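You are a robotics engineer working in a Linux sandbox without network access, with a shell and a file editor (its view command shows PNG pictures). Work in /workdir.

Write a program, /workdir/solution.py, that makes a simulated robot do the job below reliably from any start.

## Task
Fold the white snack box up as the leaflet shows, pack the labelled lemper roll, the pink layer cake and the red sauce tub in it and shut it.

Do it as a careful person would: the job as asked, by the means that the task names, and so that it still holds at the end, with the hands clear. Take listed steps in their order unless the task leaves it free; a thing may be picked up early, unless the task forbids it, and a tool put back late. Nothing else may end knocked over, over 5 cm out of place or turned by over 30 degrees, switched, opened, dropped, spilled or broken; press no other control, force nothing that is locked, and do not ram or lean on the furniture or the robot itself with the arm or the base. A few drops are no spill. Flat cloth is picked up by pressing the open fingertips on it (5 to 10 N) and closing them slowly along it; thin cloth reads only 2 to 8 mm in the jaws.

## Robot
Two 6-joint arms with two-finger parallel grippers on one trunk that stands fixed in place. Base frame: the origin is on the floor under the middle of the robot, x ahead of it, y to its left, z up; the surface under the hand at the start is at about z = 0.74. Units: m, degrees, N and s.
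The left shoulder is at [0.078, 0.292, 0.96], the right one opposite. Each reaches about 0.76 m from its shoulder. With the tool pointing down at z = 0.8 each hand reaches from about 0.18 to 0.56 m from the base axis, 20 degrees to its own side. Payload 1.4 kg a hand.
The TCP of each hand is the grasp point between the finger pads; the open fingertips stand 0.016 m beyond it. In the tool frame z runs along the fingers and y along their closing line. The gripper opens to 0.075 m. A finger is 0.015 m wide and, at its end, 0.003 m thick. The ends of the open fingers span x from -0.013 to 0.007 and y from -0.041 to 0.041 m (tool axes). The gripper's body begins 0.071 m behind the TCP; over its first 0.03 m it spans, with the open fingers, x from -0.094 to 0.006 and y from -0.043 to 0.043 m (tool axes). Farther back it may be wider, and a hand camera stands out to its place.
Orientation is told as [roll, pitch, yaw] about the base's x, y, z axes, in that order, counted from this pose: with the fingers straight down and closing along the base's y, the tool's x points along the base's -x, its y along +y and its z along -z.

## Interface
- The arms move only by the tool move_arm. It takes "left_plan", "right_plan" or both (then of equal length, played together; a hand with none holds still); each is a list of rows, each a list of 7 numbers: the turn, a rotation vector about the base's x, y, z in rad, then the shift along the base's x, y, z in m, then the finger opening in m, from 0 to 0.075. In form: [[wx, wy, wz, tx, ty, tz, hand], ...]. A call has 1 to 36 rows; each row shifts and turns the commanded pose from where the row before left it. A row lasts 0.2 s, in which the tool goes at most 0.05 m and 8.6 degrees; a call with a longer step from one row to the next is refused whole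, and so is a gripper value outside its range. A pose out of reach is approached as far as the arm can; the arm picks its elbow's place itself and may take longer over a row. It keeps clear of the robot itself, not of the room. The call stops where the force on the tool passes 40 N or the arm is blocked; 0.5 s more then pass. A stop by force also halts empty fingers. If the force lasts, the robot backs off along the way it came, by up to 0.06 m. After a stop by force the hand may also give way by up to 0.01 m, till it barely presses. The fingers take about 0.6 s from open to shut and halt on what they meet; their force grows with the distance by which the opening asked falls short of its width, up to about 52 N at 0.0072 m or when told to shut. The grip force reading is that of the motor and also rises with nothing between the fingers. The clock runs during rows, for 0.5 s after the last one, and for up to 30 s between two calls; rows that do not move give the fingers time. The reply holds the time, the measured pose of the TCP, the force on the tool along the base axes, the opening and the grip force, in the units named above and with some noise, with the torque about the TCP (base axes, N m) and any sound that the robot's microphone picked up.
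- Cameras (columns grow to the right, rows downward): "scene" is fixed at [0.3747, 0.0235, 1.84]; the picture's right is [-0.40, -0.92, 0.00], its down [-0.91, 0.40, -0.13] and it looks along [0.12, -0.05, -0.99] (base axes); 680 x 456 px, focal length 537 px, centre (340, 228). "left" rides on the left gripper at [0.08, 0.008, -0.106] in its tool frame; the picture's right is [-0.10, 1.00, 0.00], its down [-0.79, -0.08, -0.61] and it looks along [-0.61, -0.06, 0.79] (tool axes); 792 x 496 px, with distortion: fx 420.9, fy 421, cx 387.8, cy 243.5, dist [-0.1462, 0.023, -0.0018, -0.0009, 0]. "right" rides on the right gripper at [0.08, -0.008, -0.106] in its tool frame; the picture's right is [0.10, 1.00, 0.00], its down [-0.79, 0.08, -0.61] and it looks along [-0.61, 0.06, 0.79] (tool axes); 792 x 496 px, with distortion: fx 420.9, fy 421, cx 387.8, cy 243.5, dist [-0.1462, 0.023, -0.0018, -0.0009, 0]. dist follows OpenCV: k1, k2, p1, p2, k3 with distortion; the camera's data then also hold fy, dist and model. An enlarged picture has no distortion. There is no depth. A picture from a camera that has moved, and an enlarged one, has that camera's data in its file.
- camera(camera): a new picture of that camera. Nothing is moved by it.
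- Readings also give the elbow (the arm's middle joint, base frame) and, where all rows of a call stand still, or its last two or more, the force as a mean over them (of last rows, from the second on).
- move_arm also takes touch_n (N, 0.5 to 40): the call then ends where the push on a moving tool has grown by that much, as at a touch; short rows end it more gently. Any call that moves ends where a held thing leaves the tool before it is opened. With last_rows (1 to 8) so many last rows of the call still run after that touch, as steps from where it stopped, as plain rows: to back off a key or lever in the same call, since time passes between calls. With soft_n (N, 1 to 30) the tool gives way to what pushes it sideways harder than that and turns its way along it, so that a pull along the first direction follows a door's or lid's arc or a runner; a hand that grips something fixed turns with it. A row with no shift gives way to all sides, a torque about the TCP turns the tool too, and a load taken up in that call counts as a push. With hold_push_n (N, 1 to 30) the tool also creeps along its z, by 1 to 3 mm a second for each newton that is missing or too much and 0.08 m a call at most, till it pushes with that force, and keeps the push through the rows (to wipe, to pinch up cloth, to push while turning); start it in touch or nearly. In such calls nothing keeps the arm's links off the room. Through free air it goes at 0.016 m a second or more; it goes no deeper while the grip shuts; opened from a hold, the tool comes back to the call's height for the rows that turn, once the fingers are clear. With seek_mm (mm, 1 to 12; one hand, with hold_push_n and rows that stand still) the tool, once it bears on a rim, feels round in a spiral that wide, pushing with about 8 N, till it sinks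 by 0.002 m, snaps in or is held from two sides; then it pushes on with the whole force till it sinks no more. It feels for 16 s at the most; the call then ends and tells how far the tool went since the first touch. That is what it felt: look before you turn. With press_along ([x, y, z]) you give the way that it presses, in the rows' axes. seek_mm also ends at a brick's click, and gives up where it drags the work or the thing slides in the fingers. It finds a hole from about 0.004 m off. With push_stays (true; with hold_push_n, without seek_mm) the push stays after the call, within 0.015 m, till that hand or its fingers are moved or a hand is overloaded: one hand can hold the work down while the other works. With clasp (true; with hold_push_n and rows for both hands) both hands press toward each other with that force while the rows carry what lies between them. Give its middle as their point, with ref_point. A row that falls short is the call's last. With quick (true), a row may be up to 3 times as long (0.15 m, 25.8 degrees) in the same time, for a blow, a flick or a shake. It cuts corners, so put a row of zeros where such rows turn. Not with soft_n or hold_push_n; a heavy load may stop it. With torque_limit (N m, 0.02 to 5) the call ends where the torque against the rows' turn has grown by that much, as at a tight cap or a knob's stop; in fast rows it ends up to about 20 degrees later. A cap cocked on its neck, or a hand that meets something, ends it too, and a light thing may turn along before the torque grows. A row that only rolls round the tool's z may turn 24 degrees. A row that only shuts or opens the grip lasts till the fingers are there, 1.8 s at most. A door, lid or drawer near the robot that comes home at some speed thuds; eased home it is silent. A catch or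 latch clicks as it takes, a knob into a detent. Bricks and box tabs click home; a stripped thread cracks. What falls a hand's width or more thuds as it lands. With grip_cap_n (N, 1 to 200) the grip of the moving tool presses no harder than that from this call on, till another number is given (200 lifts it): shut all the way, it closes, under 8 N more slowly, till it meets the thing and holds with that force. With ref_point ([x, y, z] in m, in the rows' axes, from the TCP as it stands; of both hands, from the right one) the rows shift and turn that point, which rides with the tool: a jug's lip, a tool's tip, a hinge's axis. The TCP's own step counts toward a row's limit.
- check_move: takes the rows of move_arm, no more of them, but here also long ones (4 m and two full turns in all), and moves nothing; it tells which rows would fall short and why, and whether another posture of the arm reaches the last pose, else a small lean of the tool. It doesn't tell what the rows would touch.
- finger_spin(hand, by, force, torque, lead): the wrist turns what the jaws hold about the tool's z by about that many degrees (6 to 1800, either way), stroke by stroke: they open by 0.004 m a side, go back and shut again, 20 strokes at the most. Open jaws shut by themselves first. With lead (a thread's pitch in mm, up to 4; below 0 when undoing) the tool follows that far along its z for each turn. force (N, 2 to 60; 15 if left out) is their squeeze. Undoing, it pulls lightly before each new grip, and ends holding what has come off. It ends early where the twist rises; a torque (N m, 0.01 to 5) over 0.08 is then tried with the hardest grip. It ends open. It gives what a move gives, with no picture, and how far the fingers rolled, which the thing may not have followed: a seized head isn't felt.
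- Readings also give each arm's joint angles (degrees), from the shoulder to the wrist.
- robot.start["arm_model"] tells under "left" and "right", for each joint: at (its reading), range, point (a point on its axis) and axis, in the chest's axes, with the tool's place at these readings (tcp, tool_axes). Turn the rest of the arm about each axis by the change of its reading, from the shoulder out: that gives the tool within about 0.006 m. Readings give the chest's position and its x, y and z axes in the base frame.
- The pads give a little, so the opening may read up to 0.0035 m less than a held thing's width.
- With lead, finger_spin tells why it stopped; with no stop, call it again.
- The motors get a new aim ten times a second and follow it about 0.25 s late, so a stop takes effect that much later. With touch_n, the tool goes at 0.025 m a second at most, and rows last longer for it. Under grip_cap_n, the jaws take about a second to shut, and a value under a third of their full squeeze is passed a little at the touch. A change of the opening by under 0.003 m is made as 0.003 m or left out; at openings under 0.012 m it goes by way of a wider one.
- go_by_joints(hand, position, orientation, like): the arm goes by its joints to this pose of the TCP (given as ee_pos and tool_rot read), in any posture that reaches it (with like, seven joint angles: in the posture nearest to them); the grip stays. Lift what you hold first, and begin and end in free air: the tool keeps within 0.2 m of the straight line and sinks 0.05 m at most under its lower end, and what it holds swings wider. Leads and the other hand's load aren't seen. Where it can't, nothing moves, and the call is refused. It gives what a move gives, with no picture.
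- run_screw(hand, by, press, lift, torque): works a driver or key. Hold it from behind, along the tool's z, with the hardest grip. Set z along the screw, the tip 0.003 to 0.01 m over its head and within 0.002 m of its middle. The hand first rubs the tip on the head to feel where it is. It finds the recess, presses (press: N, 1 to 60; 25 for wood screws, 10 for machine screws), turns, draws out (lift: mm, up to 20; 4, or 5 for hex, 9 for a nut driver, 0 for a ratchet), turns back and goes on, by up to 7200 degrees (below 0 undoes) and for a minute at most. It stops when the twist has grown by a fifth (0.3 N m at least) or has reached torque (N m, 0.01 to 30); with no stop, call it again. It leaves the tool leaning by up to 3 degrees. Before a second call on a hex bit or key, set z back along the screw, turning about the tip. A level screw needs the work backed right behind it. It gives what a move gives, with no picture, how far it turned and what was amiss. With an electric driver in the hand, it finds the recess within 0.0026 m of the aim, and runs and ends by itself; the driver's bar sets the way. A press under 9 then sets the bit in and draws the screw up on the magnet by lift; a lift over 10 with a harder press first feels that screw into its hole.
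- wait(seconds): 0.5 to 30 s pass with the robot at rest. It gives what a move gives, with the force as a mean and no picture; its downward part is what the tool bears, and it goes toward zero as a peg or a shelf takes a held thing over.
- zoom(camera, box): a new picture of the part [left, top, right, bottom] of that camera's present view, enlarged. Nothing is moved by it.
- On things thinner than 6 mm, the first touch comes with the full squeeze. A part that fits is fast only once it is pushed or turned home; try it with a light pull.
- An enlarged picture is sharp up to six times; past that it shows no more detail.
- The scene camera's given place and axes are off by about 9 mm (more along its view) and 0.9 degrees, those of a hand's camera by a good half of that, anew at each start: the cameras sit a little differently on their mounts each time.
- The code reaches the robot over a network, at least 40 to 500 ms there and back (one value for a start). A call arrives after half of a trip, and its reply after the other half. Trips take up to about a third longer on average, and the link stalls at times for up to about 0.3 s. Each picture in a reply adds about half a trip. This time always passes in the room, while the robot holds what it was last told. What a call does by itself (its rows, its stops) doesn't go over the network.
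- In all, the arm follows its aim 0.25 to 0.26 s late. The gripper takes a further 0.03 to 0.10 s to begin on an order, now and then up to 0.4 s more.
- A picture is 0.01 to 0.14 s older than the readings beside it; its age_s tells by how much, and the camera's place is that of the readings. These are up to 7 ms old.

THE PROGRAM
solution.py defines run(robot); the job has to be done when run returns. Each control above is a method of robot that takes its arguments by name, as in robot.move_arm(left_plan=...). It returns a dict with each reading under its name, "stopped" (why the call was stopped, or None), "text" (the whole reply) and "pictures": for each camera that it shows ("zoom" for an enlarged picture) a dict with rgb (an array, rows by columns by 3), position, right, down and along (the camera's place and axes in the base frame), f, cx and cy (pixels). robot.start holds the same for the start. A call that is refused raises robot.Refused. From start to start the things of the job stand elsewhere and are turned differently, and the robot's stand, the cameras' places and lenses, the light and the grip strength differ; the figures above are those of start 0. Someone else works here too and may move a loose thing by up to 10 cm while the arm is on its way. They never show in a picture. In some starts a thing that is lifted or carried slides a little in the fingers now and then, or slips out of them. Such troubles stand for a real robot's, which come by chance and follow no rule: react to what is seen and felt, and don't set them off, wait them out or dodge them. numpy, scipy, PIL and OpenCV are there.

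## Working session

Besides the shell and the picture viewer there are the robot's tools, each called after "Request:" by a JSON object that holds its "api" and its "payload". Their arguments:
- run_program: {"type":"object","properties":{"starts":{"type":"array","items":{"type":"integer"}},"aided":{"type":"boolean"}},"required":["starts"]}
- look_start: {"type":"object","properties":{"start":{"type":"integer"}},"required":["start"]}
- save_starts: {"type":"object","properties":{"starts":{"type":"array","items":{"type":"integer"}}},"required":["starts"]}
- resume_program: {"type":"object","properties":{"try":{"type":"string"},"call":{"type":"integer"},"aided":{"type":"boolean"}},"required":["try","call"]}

Start 0 reads:
time_s: 0.0
left_ee_pos: [0.2776, 0.1853, 1.0147]
left_tool_rot: [-0.2, 0.2, 0.0]
left_contact_force: [-0.6, 0.3, -0.2]
left_moment: [-0.01, -0.04, -0.04]
left_opening: 0.075
left_grip_force: 0.1
left_joint angles: [23.5, 3.4, 0.0, 93.3, 83.4, 89.7, 23.5]
left_elbow: [0.093, 0.2861, 1.224]
right_ee_pos: [0.3153, -0.1, 0.9515]
right_tool_rot: [-0.6, 1.1, 0.1]
right_contact_force: [0.4, -0.8, 0.0]
right_moment: [-0.02, -0.01, 0.0]
right_opening: 0.075
right_grip_force: 0.1
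right_joint angles: [33.7, 20.7, 0.0, 86.6, 73.9, 89.9, 33.6]
right_elbow: [0.1538, -0.2369, 1.207]
chest position: [-0.0, -0.0001, 0.96]
chest axes: [[1.0, 0.0, 0.0], [0.0, 1.0, 0.0], [0.0, 0.0, 1.0]]
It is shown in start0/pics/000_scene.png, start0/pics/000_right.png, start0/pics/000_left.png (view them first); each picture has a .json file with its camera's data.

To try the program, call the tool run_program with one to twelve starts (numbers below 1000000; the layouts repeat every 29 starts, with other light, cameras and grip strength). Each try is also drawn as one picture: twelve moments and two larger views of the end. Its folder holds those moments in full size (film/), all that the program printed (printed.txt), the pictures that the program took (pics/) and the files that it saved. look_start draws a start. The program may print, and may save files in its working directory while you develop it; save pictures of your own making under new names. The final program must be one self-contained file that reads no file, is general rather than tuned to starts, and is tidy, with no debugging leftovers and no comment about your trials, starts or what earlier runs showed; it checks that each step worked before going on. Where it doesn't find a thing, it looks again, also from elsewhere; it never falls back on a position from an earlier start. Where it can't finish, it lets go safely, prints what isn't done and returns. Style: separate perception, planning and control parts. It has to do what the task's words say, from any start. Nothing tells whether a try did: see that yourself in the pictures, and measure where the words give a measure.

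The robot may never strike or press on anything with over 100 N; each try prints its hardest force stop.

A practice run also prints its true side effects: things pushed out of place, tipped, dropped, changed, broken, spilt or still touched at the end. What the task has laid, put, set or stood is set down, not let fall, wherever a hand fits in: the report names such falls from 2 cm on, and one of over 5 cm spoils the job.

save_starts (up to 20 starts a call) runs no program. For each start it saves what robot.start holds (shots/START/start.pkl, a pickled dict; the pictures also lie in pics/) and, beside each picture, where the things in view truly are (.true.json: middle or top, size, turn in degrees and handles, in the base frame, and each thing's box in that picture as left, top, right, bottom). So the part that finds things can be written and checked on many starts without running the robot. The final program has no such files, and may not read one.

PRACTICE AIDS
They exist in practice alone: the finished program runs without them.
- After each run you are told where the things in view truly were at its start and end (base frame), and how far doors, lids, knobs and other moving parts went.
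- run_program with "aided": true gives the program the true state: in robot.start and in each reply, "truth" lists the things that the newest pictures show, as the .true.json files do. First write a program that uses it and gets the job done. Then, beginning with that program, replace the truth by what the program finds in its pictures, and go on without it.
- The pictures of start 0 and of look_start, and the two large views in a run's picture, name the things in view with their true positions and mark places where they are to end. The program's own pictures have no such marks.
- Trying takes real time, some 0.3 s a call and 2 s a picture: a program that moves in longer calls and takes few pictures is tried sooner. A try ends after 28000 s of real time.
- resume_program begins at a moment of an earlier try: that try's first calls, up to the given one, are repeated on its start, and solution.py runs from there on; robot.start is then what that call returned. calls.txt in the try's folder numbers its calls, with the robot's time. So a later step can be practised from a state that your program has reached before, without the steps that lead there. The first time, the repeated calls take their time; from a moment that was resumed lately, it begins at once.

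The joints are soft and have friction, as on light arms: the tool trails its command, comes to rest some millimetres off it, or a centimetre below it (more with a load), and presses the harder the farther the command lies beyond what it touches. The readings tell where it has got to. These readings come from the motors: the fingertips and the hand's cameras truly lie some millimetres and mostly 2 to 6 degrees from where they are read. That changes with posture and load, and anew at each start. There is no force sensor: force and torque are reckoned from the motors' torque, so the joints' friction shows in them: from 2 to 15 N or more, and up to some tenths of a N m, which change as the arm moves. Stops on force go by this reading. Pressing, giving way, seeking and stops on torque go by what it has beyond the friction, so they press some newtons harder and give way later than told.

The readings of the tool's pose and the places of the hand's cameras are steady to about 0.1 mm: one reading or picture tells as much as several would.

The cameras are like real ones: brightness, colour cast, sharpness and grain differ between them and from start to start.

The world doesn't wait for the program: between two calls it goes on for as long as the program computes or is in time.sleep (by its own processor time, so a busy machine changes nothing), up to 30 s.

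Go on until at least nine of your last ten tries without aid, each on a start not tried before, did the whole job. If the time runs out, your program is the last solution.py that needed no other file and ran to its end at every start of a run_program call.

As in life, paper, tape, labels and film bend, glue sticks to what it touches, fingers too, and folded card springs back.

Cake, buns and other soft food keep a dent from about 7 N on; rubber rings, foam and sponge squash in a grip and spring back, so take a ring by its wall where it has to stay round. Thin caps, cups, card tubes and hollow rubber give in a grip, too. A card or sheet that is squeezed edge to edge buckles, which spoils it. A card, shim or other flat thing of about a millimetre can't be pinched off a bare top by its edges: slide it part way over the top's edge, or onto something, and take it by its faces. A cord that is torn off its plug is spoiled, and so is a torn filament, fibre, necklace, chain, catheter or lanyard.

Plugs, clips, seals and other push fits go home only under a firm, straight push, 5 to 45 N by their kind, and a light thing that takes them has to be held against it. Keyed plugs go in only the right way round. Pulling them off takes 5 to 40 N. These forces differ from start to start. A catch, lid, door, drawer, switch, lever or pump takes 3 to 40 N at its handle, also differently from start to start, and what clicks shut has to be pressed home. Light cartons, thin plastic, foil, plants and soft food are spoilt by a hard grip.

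```bash
cd /workdir && ls -laR . | head -50 && cat start0/pics/*.json && nproc && free -g && python3 -c "import numpy, scipy, cv2, PIL; print(numpy.__version__, scipy.__version__, cv2.__version__, PIL.__version__)"
```

```text
.:
total 16
drwxr-xr-x  4 agent agent 4096 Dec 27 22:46 .
drwxr-xr-x 22 root  root  4096 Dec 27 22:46 ..
drwxr-xr-x  2 agent agent 4096 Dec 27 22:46 pics
drwxr-xr-x  3 agent agent 4096 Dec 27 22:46 start0

./pics:
total 8
drwxr-xr-x 2 agent agent 4096 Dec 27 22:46 .
drwxr-xr-x 4 agent agent 4096 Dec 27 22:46 ..

./start0:
total 12
drwxr-xr-x 3 agent agent 4096 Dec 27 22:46 .
drwxr-xr-x 4 agent agent 4096 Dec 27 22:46 ..
drwxr-xr-x 2 agent agent 4096 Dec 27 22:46 pics

./start0/pics:
total 1568
drwxr-xr-x 2 agent agent   4096 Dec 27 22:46 .
drwxr-xr-x 3 agent agent   4096 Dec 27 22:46 ..
-rw-r--r-- 1 agent agent    277 Jan  1  1970 000_left.json
-rw-r--r-- 1 agent agent 518866 Jan  1  1970 000_left.png
-rw-r--r-- 1 agent agent    276 Jan  1  1970 000_right.json
-rw-r--r-- 1 agent agent 547060 Jan  1  1970 000_right.png
-rw-r--r-- 1 agent agent    196 Jan  1  1970 000_scene.json
-rw-r--r-- 1 agent agent 515210 Jan  1  1970 000_scene.png
{"position": [0.198, 0.1938, 1.1207], "right": [0.0977, 0.9952, -0.0047], "down": [0.7884, -0.0745, 0.6105], "along": [0.6073, -0.0634, -0.792], "f": 420.9, "cx": 387.8, "cy": 243.5, "fy": 421.0, "dist": [-0.1462, 0.023, -0.0018, -0.0009, 0], "model": "radial", "age_s": 0.051}{"position": [0.2376, -0.1061, 1.0601], "right": [-0.0992, 0.9951, -0.009], "down": [0.7977, 0.0849, 0.597], "along": [0.5947, 0.0521, -0.8022], "f": 420.9, "cx": 387.8, "cy": 243.5, "fy": 421.0, "dist": [-0.1462, 0.023, -0.0018, -0.0009, 0], "model": "radial", "age_s": 0.05}{"position": [0.3747, 0.0235, 1.84], "right": [-0.3987, -0.9171, 0.0],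 "down": [-0.9088, 0.395, -0.1342], "along": [0.1231, -0.0535, -0.9909], "f": 537.2, "cx": 340.0, "cy": 228.0, "age_s": 0.017}2
               total        used        free      shared  buff/cache   available
Mem:               3           0           3           0           0           3
Swap:              0           0           0
2.3.5 1.16.1 4.12.0 12.3.0
```

View /workdir/start0/pics/000_scene.png

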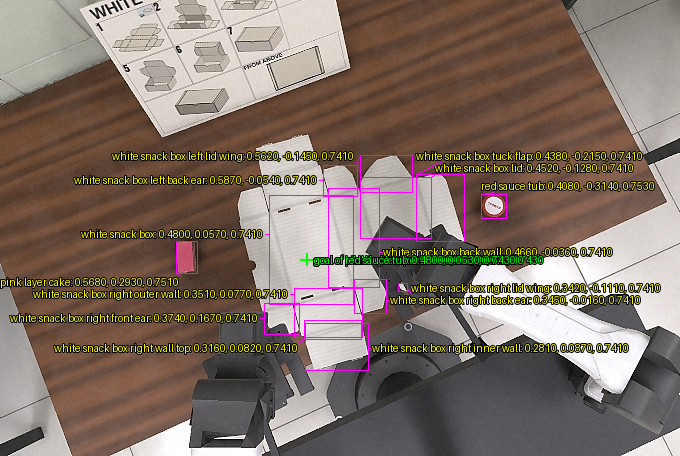

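View /workdir/start0/pics/000_right.png

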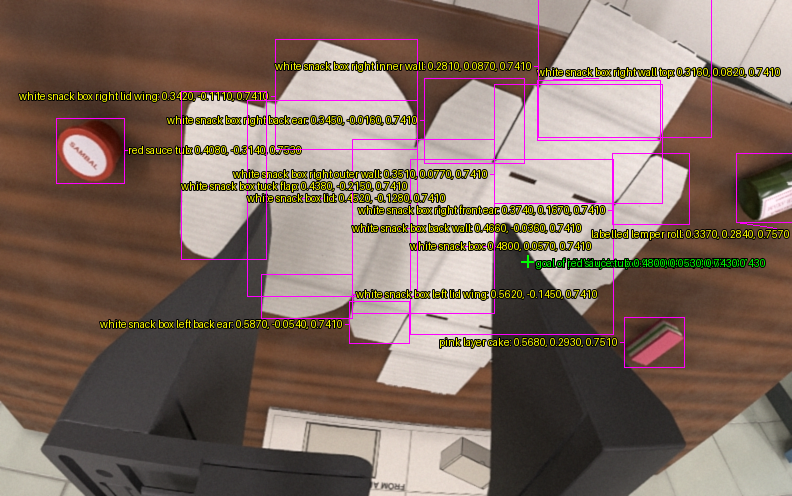

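View /workdir/start0/pics/000_left.png

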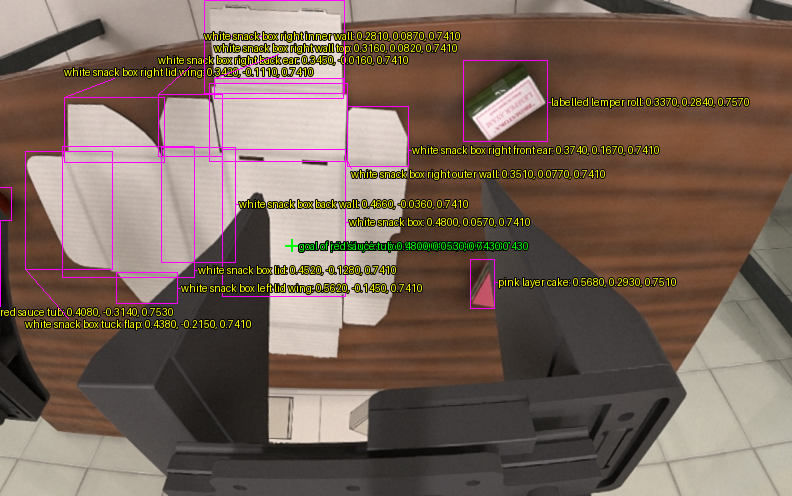

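Request:
{"api": "save_starts", "payload": {"starts": [0,1,2,3,4,5,6,7,8,9,10,11,12,13,14]}}

```text
shots/0: start.pkl, pics/000_scene.true.json, pics/000_right.true.json, pics/000_left.true.json
shots/1: start.pkl, pics/000_scene.true.json, pics/000_right.true.json, pics/000_left.true.json
shots/2: start.pkl, pics/000_scene.true.json, pics/000_right.true.json, pics/000_left.true.json
shots/3: start.pkl, pics/000_scene.true.json, pics/000_right.true.json, pics/000_left.true.json
shots/4: start.pkl, pics/000_scene.true.json, pics/000_right.true.json, pics/000_left.true.json
shots/5: start.pkl, pics/000_scene.true.json, pics/000_right.true.json, pics/000_left.true.json
shots/6: start.pkl, pics/000_scene.true.json, pics/000_right.true.json, pics/000_left.true.json
shots/7: start.pkl, pics/000_scene.true.json, pics/000_right.true.json, pics/000_left.true.json
shots/8: start.pkl, pics/000_scene.true.json, pics/000_right.true.json, pics/000_left.true.json
shots/9: start.pkl, pics/000_scene.true.json, pics/000_right.true.json, pics/000_left.true.json
shots/10: start.pkl, pics/000_scene.true.json, pics/000_right.true.json, pics/000_left.true.json
shots/11: start.pkl, pics/000_scene.true.json, pics/000_right.true.json, pics/000_left.true.json
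shots/12: start.pkl, pics/000_scene.true.json, pics/000_right.true.json, pics/000_left.true.json
shots/13: start.pkl, pics/000_scene.true.json, pics/000_right.true.json, pics/000_left.true.json
shots/14: start.pkl, pics/000_scene.true.json, pics/000_right.true.json, pics/000_left.true.json
```

```bash
cd /workdir && ls -R shots | head -40; cat shots/0/pics/*scene*.true.json
```

```text
shots:
0
1
10
11
12
13
14
2
3
4
5
6
7
8
9

shots/0:
pics
start.pkl

shots/0/pics:
000_left.json
000_left.png
000_left.true.json
000_right.json
000_right.png
000_right.true.json
000_scene.json
000_scene.png
000_scene.true.json

shots/1:
pics
start.pkl

shots/1/pics:
000_left.json
000_left.png
000_left.true.json
{"time_s": 0.0, "things": [{"name": "white snack box", "centre": [0.48, 0.057, 0.741], "size": [0.196, 0.123, 0.003], "yaw": 171.0, "tilt": 0, "foot_top_z": [0.74, 0.743], "box": [269, 195, 353, 304]}, {"name": "labelled lemper roll", "centre": [0.337, 0.284, 0.757], "size": [0.038, 0.06, 0.034], "yaw": -145.0, "tilt": 0, "foot_top_z": [0.74, 0.774]}, {"name": "white snack box inside", "top": [0.48, 0.053, 0.743], "size": [0.152, 0.096], "yaw": 171.0}, {"name": "pink layer cake", "centre": [0.568, 0.293, 0.751], "size": [0.032, 0.06, 0.022], "yaw": -108.0, "tilt": 0, "foot_top_z": [0.74, 0.762], "box": [176, 241, 197, 273]}, {"name": "red sauce tub", "centre": [0.408, -0.314, 0.753], "size": [0.047, 0.047, 0.026], "yaw": 42.0, "tilt": 0, "foot_top_z": [0.74, 0.766], "box": [481, 194, 506, 218]}, {"name": "white snack box right lid wing", "centre": [0.342, -0.111, 0.741], "handles": [[0.316, -0.12, 0.741]], "moves": "turns", "axis": [0.15, 0.99, 0.0], "pivot": [0.366, -0.113, 0.741], "now": 0.0, "shut_open": [90.0, 0.0], "box": [398, 283, 407, 291]}, {"name": "white snack box right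 back ear", "centre": [0.345, -0.016, 0.741], "handles": [[0.324, -0.009, 0.741]], "moves": "turns", "axis": [0.15, 0.99, 0.0], "pivot": [0.372, -0.023, 0.741], "now": 0.0, "shut_open": [90.0, 0.0], "box": [354, 279, 386, 313]}, {"name": "white snack box lid", "centre": [0.452, -0.128, 0.741], "moves": "turns", "axis": [-0.99, 0.15, 0.0], "pivot": [0.461, -0.068, 0.741], "now": -0.0, "shut_open": [90.0, 0.0], "box": [360, 177, 431, 238]}, {"name": "white snack box back wall", "centre": [0.466, -0.036, 0.741], "moves": "turns", "axis": [-0.99, 0.15, 0.0], "pivot": [0.471, -0.004, 0.741], "now": -0.0, "shut_open": [90.0, 0.0], "box": [328, 188, 379, 287]}, {"name": "white snack box right outer wall", "centre": [0.351, 0.077, 0.741], "moves": "turns", "axis": [0.15, 0.99, 0.0], "pivot": [0.383, 0.072, 0.741], "now": -0.0, "shut_open": [90.0, 0.0], "box": [294, 288, 362, 337]}, {"name": "white snack box tuck flap", "centre": [0.438, -0.215, 0.741], "handles": [[0.435, -0.236, 0.741]], "moves": "turns", "axis": [-0.99, 0.15, 0.0], "pivot": [0.443, -0.187, 0.741], "now": -0.0, "shut_open": [90.0, 0.0], "box": [416, 174, 464, 241]}, {"name": "white snack box right wall top", "centre": [0.316, 0.082, 0.741], "moves": "turns", "axis": [0.15, 0.99, 0.0], "pivot": [0.319, 0.082, 0.741], "now": 0.0, "shut_open": [90.0, 0.0], "box": [304, 320, 361, 339]}, {"name": "white snack box right inner wall", "centre": [0.281, 0.087, 0.741], "handles": [[0.257, 0.091, 0.741]], "moves": "turns", "axis": [0.15, 0.99, 0.0], "pivot": [0.312, 0.083, 0.741], "now": 0.0, "shut_open": [90.0, 0.0], "box": [305, 323, 368, 370]}, {"name": "white snack box right front ear", "centre": [0.374, 0.167, 0.741], "handles": [[0.351, 0.166, 0.741]], "moves": "turns", "axis": [0.15, 0.99, 0.0], "pivot": [0.401, 0.165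, 0.741], "now": -0.0, "shut_open": [90.0, 0.0], "box": [264, 303, 299, 334]}, {"name": "white snack box left lid wing", "centre": [0.562, -0.145, 0.741], "handles": [[0.583, -0.162, 0.741]], "moves": "turns", "axis": [-0.15, -0.99, 0.0], "pivot": [0.538, -0.139, 0.741], "now": 0.0, "shut_open": [90.0, 0.0], "box": [360, 155, 412, 192]}, {"name": "white snack box left back ear", "centre": [0.587, -0.054, 0.741], "handles": [[0.61, -0.053, 0.741]], "moves": "turns", "axis": [-0.15, -0.99, 0.0], "pivot": [0.56, -0.052, 0.741], "now": 0.0, "shut_open": [90.0, 0.0], "box": [323, 165, 357, 196]}]}
```

Request:
{"api": "save_starts", "payload": {"starts": [15,16,17,18,19,20,21,22,23,24,25,26,27,28]}}

```text
shots/15: start.pkl, pics/000_scene.true.json, pics/000_right.true.json, pics/000_left.true.json
shots/16: start.pkl, pics/000_scene.true.json, pics/000_right.true.json, pics/000_left.true.json
shots/17: start.pkl, pics/000_scene.true.json, pics/000_right.true.json, pics/000_left.true.json
shots/18: start.pkl, pics/000_scene.true.json, pics/000_right.true.json, pics/000_left.true.json
shots/19: start.pkl, pics/000_scene.true.json, pics/000_right.true.json, pics/000_left.true.json
shots/20: start.pkl, pics/000_scene.true.json, pics/000_right.true.json, pics/000_left.true.json
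shots/21: start.pkl, pics/000_scene.true.json, pics/000_right.true.json, pics/000_left.true.json
shots/22: start.pkl, pics/000_scene.true.json, pics/000_right.true.json, pics/000_left.true.json
shots/23: start.pkl, pics/000_scene.true.json, pics/000_right.true.json, pics/000_left.true.json
shots/24: start.pkl, pics/000_scene.true.json, pics/000_right.true.json, pics/000_left.true.json
shots/25: start.pkl, pics/000_scene.true.json, pics/000_right.true.json, pics/000_left.true.json
shots/26: start.pkl, pics/000_scene.true.json, pics/000_right.true.json, pics/000_left.true.json
shots/27: start.pkl, pics/000_scene.true.json, pics/000_right.true.json, pics/000_left.true.json
shots/28: start.pkl, pics/000_scene.true.json, pics/000_right.true.json, pics/000_left.true.json
```

```bash
cd /workdir && python3 -c "
import pickle, json, numpy as np
d=pickle.load(open('shots/0/start.pkl','rb'))
for k,v in d.items():
    if k=='pictures':
        for c,p in v.items(): print(c,{a:(b if a!='rgb' else b.shape) for a,b in p.items()})
    else: print(k, v)
"
python3 - <<'E'
import json
for s in range(15):
    T={}
    for c in ['scene','left','right']:
        for t in json.load(open(f'/workdir/shots/{s}/pics/000_{c}.true.json'))['things']:
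            T[t['name']]=t
    print(s, [(n, t.get('centre',t.get('top')), t.get('size'), t.get('yaw')) for n,t in T.items() if 'moves' not in t])
E
```

```text
stopped None
text time_s: 0.0
left_ee_pos: [0.2776, 0.1853, 1.0147]
left_tool_rot: [-0.2, 0.2, 0.0]
left_contact_force: [-0.6, 0.3, -0.2]
left_moment: [-0.01, -0.04, -0.04]
left_opening: 0.075
left_grip_force: 0.1
left_joint angles: [23.5, 3.4, 0.0, 93.3, 83.4, 89.7, 23.5]
left_elbow: [0.093, 0.2861, 1.224]
right_ee_pos: [0.3153, -0.1, 0.9515]
right_tool_rot: [-0.6, 1.1, 0.1]
right_contact_force: [0.4, -0.8, 0.0]
right_moment: [-0.02, -0.01, 0.0]
right_opening: 0.075
right_grip_force: 0.1
right_joint angles: [33.7, 20.7, 0.0, 86.6, 73.9, 89.9, 33.6]
right_elbow: [0.1538, -0.2369, 1.207]
chest position: [-0.0, -0.0001, 0.96]
chest axes: [[1.0, 0.0, 0.0], [0.0, 1.0, 0.0], [0.0, 0.0, 1.0]]
time_s 0.0
left_ee_pos [0.2776, 0.1853, 1.0147]
left_tool_rot [-0.2, 0.2, 0.0]
left_contact_force [-0.6, 0.3, -0.2]
left_moment [-0.01, -0.04, -0.04]
left_opening 0.075
left_grip_force 0.1
left_joint angles [23.5, 3.4, 0.0, 93.3, 83.4, 89.7, 23.5]
left_elbow [0.093, 0.2861, 1.224]
right_ee_pos [0.3153, -0.1, 0.9515]
right_tool_rot [-0.6, 1.1, 0.1]
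right_contact_force [0.4, -0.8, 0.0]
right_moment [-0.02, -0.01, 0.0]
right_opening 0.075
right_grip_force 0.1
right_joint angles [33.7, 20.7, 0.0, 86.6, 73.9, 89.9, 33.6]
right_elbow [0.1538, -0.2369, 1.207]
chest position [-0.0, -0.0001, 0.96]
chest axes [[1.0, 0.0, 0.0], [0.0, 1.0, 0.0], [0.0, 0.0, 1.0]]
scene {'position': array([0.3747, 0.0235, 1.84  ]), 'right': array([-0.3987, -0.9171,  0.    ]), 'down': array([-0.9088,  0.395 , -0.1342]), 'along': array([ 0.1231, -0.0535, -0.9909]), 'f': 537.2, 'cx': 340.0, 'cy': 228.0, 'age_s': 0.017, 'rgb': (456, 680, 3)}
right {'position': array([ 0.2376, -0.1061,  1.0601]), 'right': array([-0.0992,  0.9951, -0.009 ]), 'down': array([0.7977, 0.0849, 0.597 ]), 'along': array([ 0.5947,  0.0521, -0.8022]), 'f': 420.9, 'cx': 387.8, 'cy': 243.5, 'fy': 421.0, 'dist': array([-0.1462,  0.023 , -0.0018, -0.0009,  0.    ]), 'model': 'radial', 'age_s': 0.05, 'rgb': (496, 792, 3)}
left {'position': array([0.198 , 0.1938, 1.1207]), 'right': array([ 0.0977,  0.9952, -0.0047]), 'down': array([ 0.7884, -0.0745,  0.6105]), 'along': array([ 0.6073, -0.0634, -0.792 ]), 'f': 420.9, 'cx': 387.8, 'cy': 243.5, 'fy': 421.0, 'dist': array([-0.1462,  0.023 , -0.0018, -0.0009,  0.    ]), 'model': 'radial', 'age_s': 0.051, 'rgb': (496, 792, 3)}
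arm_model {'left': {'at': [23.54, 3.4, 0.0, 93.25, 83.44, 89.73, 23.52], 'range': [[-148.0, 173.0], [-88.0, 118.0], [0.0, 0.0], [2.0, 175.0], [-88.0, 88.0], [2.0, 178.0], [-118.0, 118.0]], 'point': [[0.06, 0.3, -0.0409], [0.0783, 0.292, 0.0], [0.0783, 0.292, 0.0], [0.0927, 0.2857, 0.2635], [0.3222, 0.1858, 0.2947], [0.3583, 0.1701, 0.2207], [0.3219, 0.1857, 0.1854]], 'axis': [[0.0, 0.0, -1.0], [0.3994, 0.9168, 0.0], [0.0, 0.0, 0.0], [0.3994, 0.9168, 0.0], [0.3994, 0.9168, 0.0], [0.9168, -0.3994, -0.0016], [0.0034, 0.0037, 1.0]], 'slides': [False, False, False, False, False, False, False], 'tcp': [0.2775, 0.1852, 0.0546], 'tool_axes': [[-1.0, 0.0003, 0.0034], [0.0003, 1.0, -0.0037], [-0.0034, -0.0037, -1.0]]}, 'right': {'at': [33.7, 20.74, 0.0, 86.62, 73.86, 89.88, 33.62], 'range': [[-148.0, 173.0], [-88.0, 118.0], [0.0, 0.0], [2.0, 175.0], [-88.0, 88.0], [2.0, 178.0], [-118.0, 118.0]], 'point': [[0.06, -0.3, -0.0409], [0.0766, -0.2889, 0.0], [0.0766, -0.2889, 0.0], [0.1544, -0.237, 0.2469], [0.3638, -0.0973, 0.231], [0.3954, -0.0763, 0.1562], [0.3619, -0.0986, 0.1218]], 'axis': [[0.0, 0.0, 1.0], [-0.5549, 0.8319, 0.0], [0.0, 0.0, 0.0], [-0.5549, 0.8319, 0.0], [-0.5549, 0.8319, 0.0], [-0.8317, -0.5547, 0.0213], [-0.0189, -0.0101, -0.9998]], 'slides': [False, False, False, False, False, False, False], 'tcp': [0.3154, -0.0999, -0.0084], 'tool_axes': [[-0.9998, -0.0012, 0.0189], [-0.0014, 1.0, -0.01], [-0.0189, -0.0101, -0.9998]]}}
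0 [('white snack box', [0.48, 0.057, 0.741], [0.196, 0.123, 0.003], 171.0), ('labelled lemper roll', [0.337, 0.284, 0.757], [0.038, 0.06, 0.034], -145.0), ('white snack box inside', [0.48, 0.053, 0.743], [0.152, 0.096], 171.0), ('pink layer cake', [0.568, 0.293, 0.751], [0.032, 0.06, 0.022], -108.0), ('red sauce tub', [0.408, -0.314, 0.753], [0.047, 0.047, 0.026], 42.0)]
1 [('white snack box', [0.511, -0.169, 0.741], [0.196, 0.123, 0.003], -15.0), ('labelled lemper roll', [0.362, 0.315, 0.757], [0.038, 0.06, 0.034], 37.0), ('white snack box inside', [0.512, -0.165, 0.743], [0.152, 0.096], -15.0), ('pink layer cake', [0.5, 0.241, 0.751], [0.032, 0.06, 0.022], 10.0), ('red sauce tub', [0.418, -0.35, 0.753], [0.047, 0.047, 0.026], 137.0)]
2 [('white snack box', [0.414, -0.182, 0.741], [0.196, 0.123, 0.003], -107.0), ('labelled lemper roll', [0.627, 0.177, 0.757], [0.038, 0.06, 0.034], -125.0), ('white snack box inside', [0.417, -0.183, 0.743], [0.152, 0.096], -107.0), ('pink layer cake', [0.351, 0.27, 0.751], [0.032, 0.06, 0.022], 28.0), ('red sauce tub', [0.54, -0.434, 0.753], [0.047, 0.047, 0.026], -152.0)]
3 [('white snack box', [0.321, -0.121, 0.741], [0.196, 0.123, 0.003], -111.0), ('labelled lemper roll', [0.46, 0.319, 0.757], [0.038, 0.06, 0.034], -119.0), ('white snack box inside', [0.325, -0.122, 0.743], [0.152, 0.096], -111.0), ('pink layer cake', [0.229, 0.192, 0.751], [0.032, 0.06, 0.022], -141.0), ('red sauce tub', [0.331, -0.39, 0.753], [0.047, 0.047, 0.026], 122.0)]
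4 [('white snack box', [0.437, -0.146, 0.741], [0.196, 0.123, 0.003], -152.0), ('labelled lemper roll', [0.506, 0.13, 0.757], [0.038, 0.06, 0.034], 96.0), ('white snack box inside', [0.439, -0.149, 0.743], [0.152, 0.096], -152.0), ('pink layer cake', [0.65, 0.2, 0.751], [0.032, 0.06, 0.022], -111.0), ('red sauce tub', [0.35, -0.476, 0.753], [0.047, 0.047, 0.026], -108.0)]
5 [('white snack box', [0.445, -0.192, 0.741], [0.196, 0.123, 0.003], -10.0), ('labelled lemper roll', [0.243, 0.081, 0.757], [0.038, 0.06, 0.034], -167.0), ('white snack box inside', [0.446, -0.188, 0.743], [0.152, 0.096], -10.0), ('pink layer cake', [0.246, 0.202, 0.751], [0.032, 0.06, 0.022], -154.0), ('red sauce tub', [0.401, -0.572, 0.753], [0.047, 0.047, 0.026], 132.0)]
6 [('white snack box', [0.442, -0.213, 0.741], [0.196, 0.123, 0.003], 22.0), ('labelled lemper roll', [0.406, 0.29, 0.757], [0.038, 0.06, 0.034], -80.0), ('white snack box inside', [0.44, -0.209, 0.743], [0.152, 0.096], 22.0), ('pink layer cake', [0.533, 0.129, 0.751], [0.032, 0.06, 0.022], -85.0), ('red sauce tub', [0.543, -0.484, 0.753], [0.047, 0.047, 0.026], 79.0)]
7 [('white snack box', [0.406, -0.023, 0.741], [0.196, 0.123, 0.003], -108.0), ('labelled lemper roll', [0.441, 0.279, 0.757], [0.038, 0.06, 0.034], 91.0), ('white snack box inside', [0.41, -0.024, 0.743], [0.152, 0.096], -108.0), ('pink layer cake', [0.597, 0.166, 0.751], [0.032, 0.06, 0.022], 163.0), ('red sauce tub', [0.382, -0.372, 0.753], [0.047, 0.047, 0.026], 173.0)]
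8 [('white snack box', [0.346, -0.155, 0.741], [0.196, 0.123, 0.003], -89.0), ('labelled lemper roll', [0.389, 0.161, 0.757], [0.038, 0.06, 0.034], 149.0), ('white snack box inside', [0.35, -0.155, 0.743], [0.152, 0.096], -89.0), ('pink layer cake', [0.448, 0.078, 0.751], [0.032, 0.06, 0.022], -124.0), ('red sauce tub', [0.282, -0.449, 0.753], [0.047, 0.047, 0.026], -166.0)]
9 [('white snack box', [0.399, -0.205, 0.741], [0.196, 0.123, 0.003], -91.0), ('labelled lemper roll', [0.585, 0.109, 0.757], [0.038, 0.06, 0.034], 100.0), ('white snack box inside', [0.403, -0.205, 0.743], [0.152, 0.096], -91.0), ('pink layer cake', [0.334, 0.12, 0.751], [0.032, 0.06, 0.022], -63.0), ('red sauce tub', [0.531, -0.428, 0.753], [0.047, 0.047, 0.026], -48.0)]
10 [('white snack box', [0.456, 0.023, 0.741], [0.196, 0.123, 0.003], 123.0), ('labelled lemper roll', [0.246, 0.284, 0.757], [0.038, 0.06, 0.034], 25.0), ('white snack box inside', [0.453, 0.021, 0.743], [0.152, 0.096], 123.0), ('pink layer cake', [0.537, 0.332, 0.751], [0.032, 0.06, 0.022], 115.0), ('red sauce tub', [0.28, -0.288, 0.753], [0.047, 0.047, 0.026], 53.0)]
11 [('white snack box', [0.472, -0.197, 0.741], [0.196, 0.123, 0.003], -94.0), ('labelled lemper roll', [0.706, 0.162, 0.757], [0.038, 0.06, 0.034], 50.0), ('white snack box inside', [0.476, -0.197, 0.743], [0.152, 0.096], -94.0), ('pink layer cake', [0.44, 0.25, 0.751], [0.032, 0.06, 0.022], 176.0), ('red sauce tub', [0.369, -0.499, 0.753], [0.047, 0.047, 0.026], -14.0)]
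12 [('white snack box', [0.41, -0.198, 0.741], [0.196, 0.123, 0.003], -49.0), ('labelled lemper roll', [0.492, 0.176, 0.757], [0.038, 0.06, 0.034], -26.0), ('white snack box inside', [0.413, -0.196, 0.743], [0.152, 0.096], -49.0), ('pink layer cake', [0.258, 0.075, 0.751], [0.032, 0.06, 0.022], 73.0), ('red sauce tub', [0.314, -0.521, 0.753], [0.047, 0.047, 0.026], 105.0)]
13 [('white snack box', [0.355, -0.19, 0.741], [0.196, 0.123, 0.003], -180.0), ('labelled lemper roll', [0.569, 0.079, 0.757], [0.038, 0.06, 0.034], -8.0), ('white snack box inside', [0.355, -0.194, 0.743], [0.152, 0.096], -180.0), ('pink layer cake', [0.422, 0.215, 0.751], [0.032, 0.06, 0.022], -25.0), ('red sauce tub', [0.399, -0.62, 0.753], [0.047, 0.047, 0.026], -3.0)]
14 [('white snack box', [0.368, 0.118, 0.741], [0.196, 0.123, 0.003], -148.0), ('labelled lemper roll', [0.306, 0.317, 0.757], [0.038, 0.06, 0.034], -152.0), ('white snack box inside', [0.37, 0.115, 0.743], [0.152, 0.096], -148.0), ('pink layer cake', [0.443, 0.348, 0.751], [0.032, 0.06, 0.022], -47.0), ('red sauce tub', [0.418, -0.27, 0.753], [0.047, 0.047, 0.026], -20.0)]
```

```bash
cd /workdir && mkdir -p tools view && cat > tools/montage.py <<'E'
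import sys, numpy as np
from PIL import Image, ImageDraw
def montage(files, out, cols, scale=1.0, labels=None):
    ims=[Image.open(f).convert('RGB') if isinstance(f,str) else Image.fromarray(f) for f in files]
    w=int(max(i.width for i in ims)*scale); h=int(max(i.height for i in ims)*scale)
    rows=(len(ims)+cols-1)//cols
    M=Image.new('RGB',(w*cols,h*rows))
    d=ImageDraw.Draw(M)
    for k,i in enumerate(ims):
        M.paste(i.resize((int(i.width*scale),int(i.height*scale)),Image.LANCZOS),((k%cols)*w,(k//cols)*h))
        t=labels[k] if labels else (files[k][-40:] if isinstance(files[k],str) else str(k))
        d.text(((k%cols)*w+3,(k//cols)*h+3),t,fill=(255,255,0),stroke_width=1,stroke_fill=(0,0,0))
    M.save(out)
if __name__=='__main__':
    montage(sys.argv[4:],sys.argv[1],int(sys.argv[2]),float(sys.argv[3]))
E
python3 tools/montage.py view/a.png 3 0.9 $(for s in 0 1 2 3 4 5 6 7 8 9 10 11; do echo shots/$s/pics/000_scene.png; done)
python3 tools/montage.py view/b.png 4 0.7 $(for s in $(seq 12 28); do echo shots/$s/pics/000_scene.png; done)
python3 - <<'E'
import json
for s in range(15,29):
    T={}
    for c in ['scene','left','right']:
        for t in json.load(open(f'/workdir/shots/{s}/pics/000_{c}.true.json'))['things']:
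            T[t['name']]=t
    print(s, [(n[:8], t.get('centre',t.get('top')), t.get('yaw')) for n,t in T.items() if 'moves' not in t and 'inside' not in n])
E
```

```text
15 [('white sn', [0.445, -0.114, 0.741], -71.0), ('labelled', [0.416, 0.283, 0.757], 18.0), ('pink lay', [0.549, 0.203, 0.751], 162.0), ('red sauc', [0.404, -0.402, 0.753], 171.0)]
16 [('white sn', [0.476, -0.036, 0.741], 35.0), ('labelled', [0.491, 0.357, 0.757], 178.0), ('pink lay', [0.54, 0.252, 0.751], 40.0), ('red sauc', [0.473, -0.343, 0.753], -113.0)]
17 [('white sn', [0.577, -0.238, 0.741], 130.0), ('labelled', [0.681, 0.054, 0.757], 83.0), ('pink lay', [0.43, 0.071, 0.751], -123.0), ('red sauc', [0.403, -0.547, 0.753], -168.0)]
18 [('white sn', [0.503, -0.262, 0.741], -8.0), ('labelled', [0.655, 0.149, 0.757], -122.0), ('pink lay', [0.425, 0.073, 0.751], -149.0), ('red sauc', [0.441, -0.605, 0.753], -19.0)]
19 [('white sn', [0.418, 0.006, 0.741], -142.0), ('labelled', [0.371, 0.224, 0.757], -58.0), ('pink lay', [0.586, 0.263, 0.751], 23.0), ('red sauc', [0.553, -0.323, 0.753], 121.0)]
20 [('white sn', [0.429, -0.056, 0.741], -113.0), ('labelled', [0.552, 0.339, 0.757], 153.0), ('pink lay', [0.463, 0.274, 0.751], 41.0), ('red sauc', [0.489, -0.52, 0.753], -9.0)]
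21 [('white sn', [0.441, -0.286, 0.741], -14.0), ('labelled', [0.508, 0.186, 0.757], 0.0), ('pink lay', [0.301, 0.123, 0.751], -131.0), ('red sauc', [0.302, -0.483, 0.753], 166.0)]
22 [('white sn', [0.43, -0.215, 0.741], 9.0), ('labelled', [0.301, 0.141, 0.757], 118.0), ('pink lay', [0.562, 0.156, 0.751], -134.0), ('red sauc', [0.539, -0.519, 0.753], -57.0)]
23 [('white sn', [0.436, -0.026, 0.741], -89.0), ('labelled', [0.455, 0.276, 0.757], 97.0), ('pink lay', [0.618, 0.223, 0.751], -148.0), ('red sauc', [0.487, -0.347, 0.753], -147.0)]
24 [('white sn', [0.46, -0.228, 0.741], -72.0), ('labelled', [0.509, 0.155, 0.757], 0.0), ('pink lay', [0.685, 0.035, 0.751], -47.0), ('red sauc', [0.491, -0.54, 0.753], 104.0)]
25 [('white sn', [0.46, 0.058, 0.741], 179.0), ('labelled', [0.486, 0.326, 0.757], -65.0), ('pink lay', [0.287, 0.323, 0.751], 67.0), ('red sauc', [0.307, -0.234, 0.753], 179.0)]
26 [('white sn', [0.392, -0.144, 0.741], -100.0), ('labelled', [0.442, 0.226, 0.757], 92.0), ('pink lay', [0.619, 0.158, 0.751], 97.0), ('red sauc', [0.482, -0.462, 0.753], 95.0)]
27 [('white sn', [0.463, -0.175, 0.741], -132.0), ('labelled', [0.467, 0.205, 0.757], 39.0), ('pink lay', [0.49, 0.307, 0.751], 168.0), ('red sauc', [0.527, -0.486, 0.753], 107.0)]
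28 [('white sn', [0.458, -0.008, 0.741], 179.0), ('labelled', [0.538, 0.311, 0.757], -80.0), ('pink lay', [0.326, 0.187, 0.751], 53.0), ('red sauc', [0.518, -0.384, 0.753], -85.0)]
```

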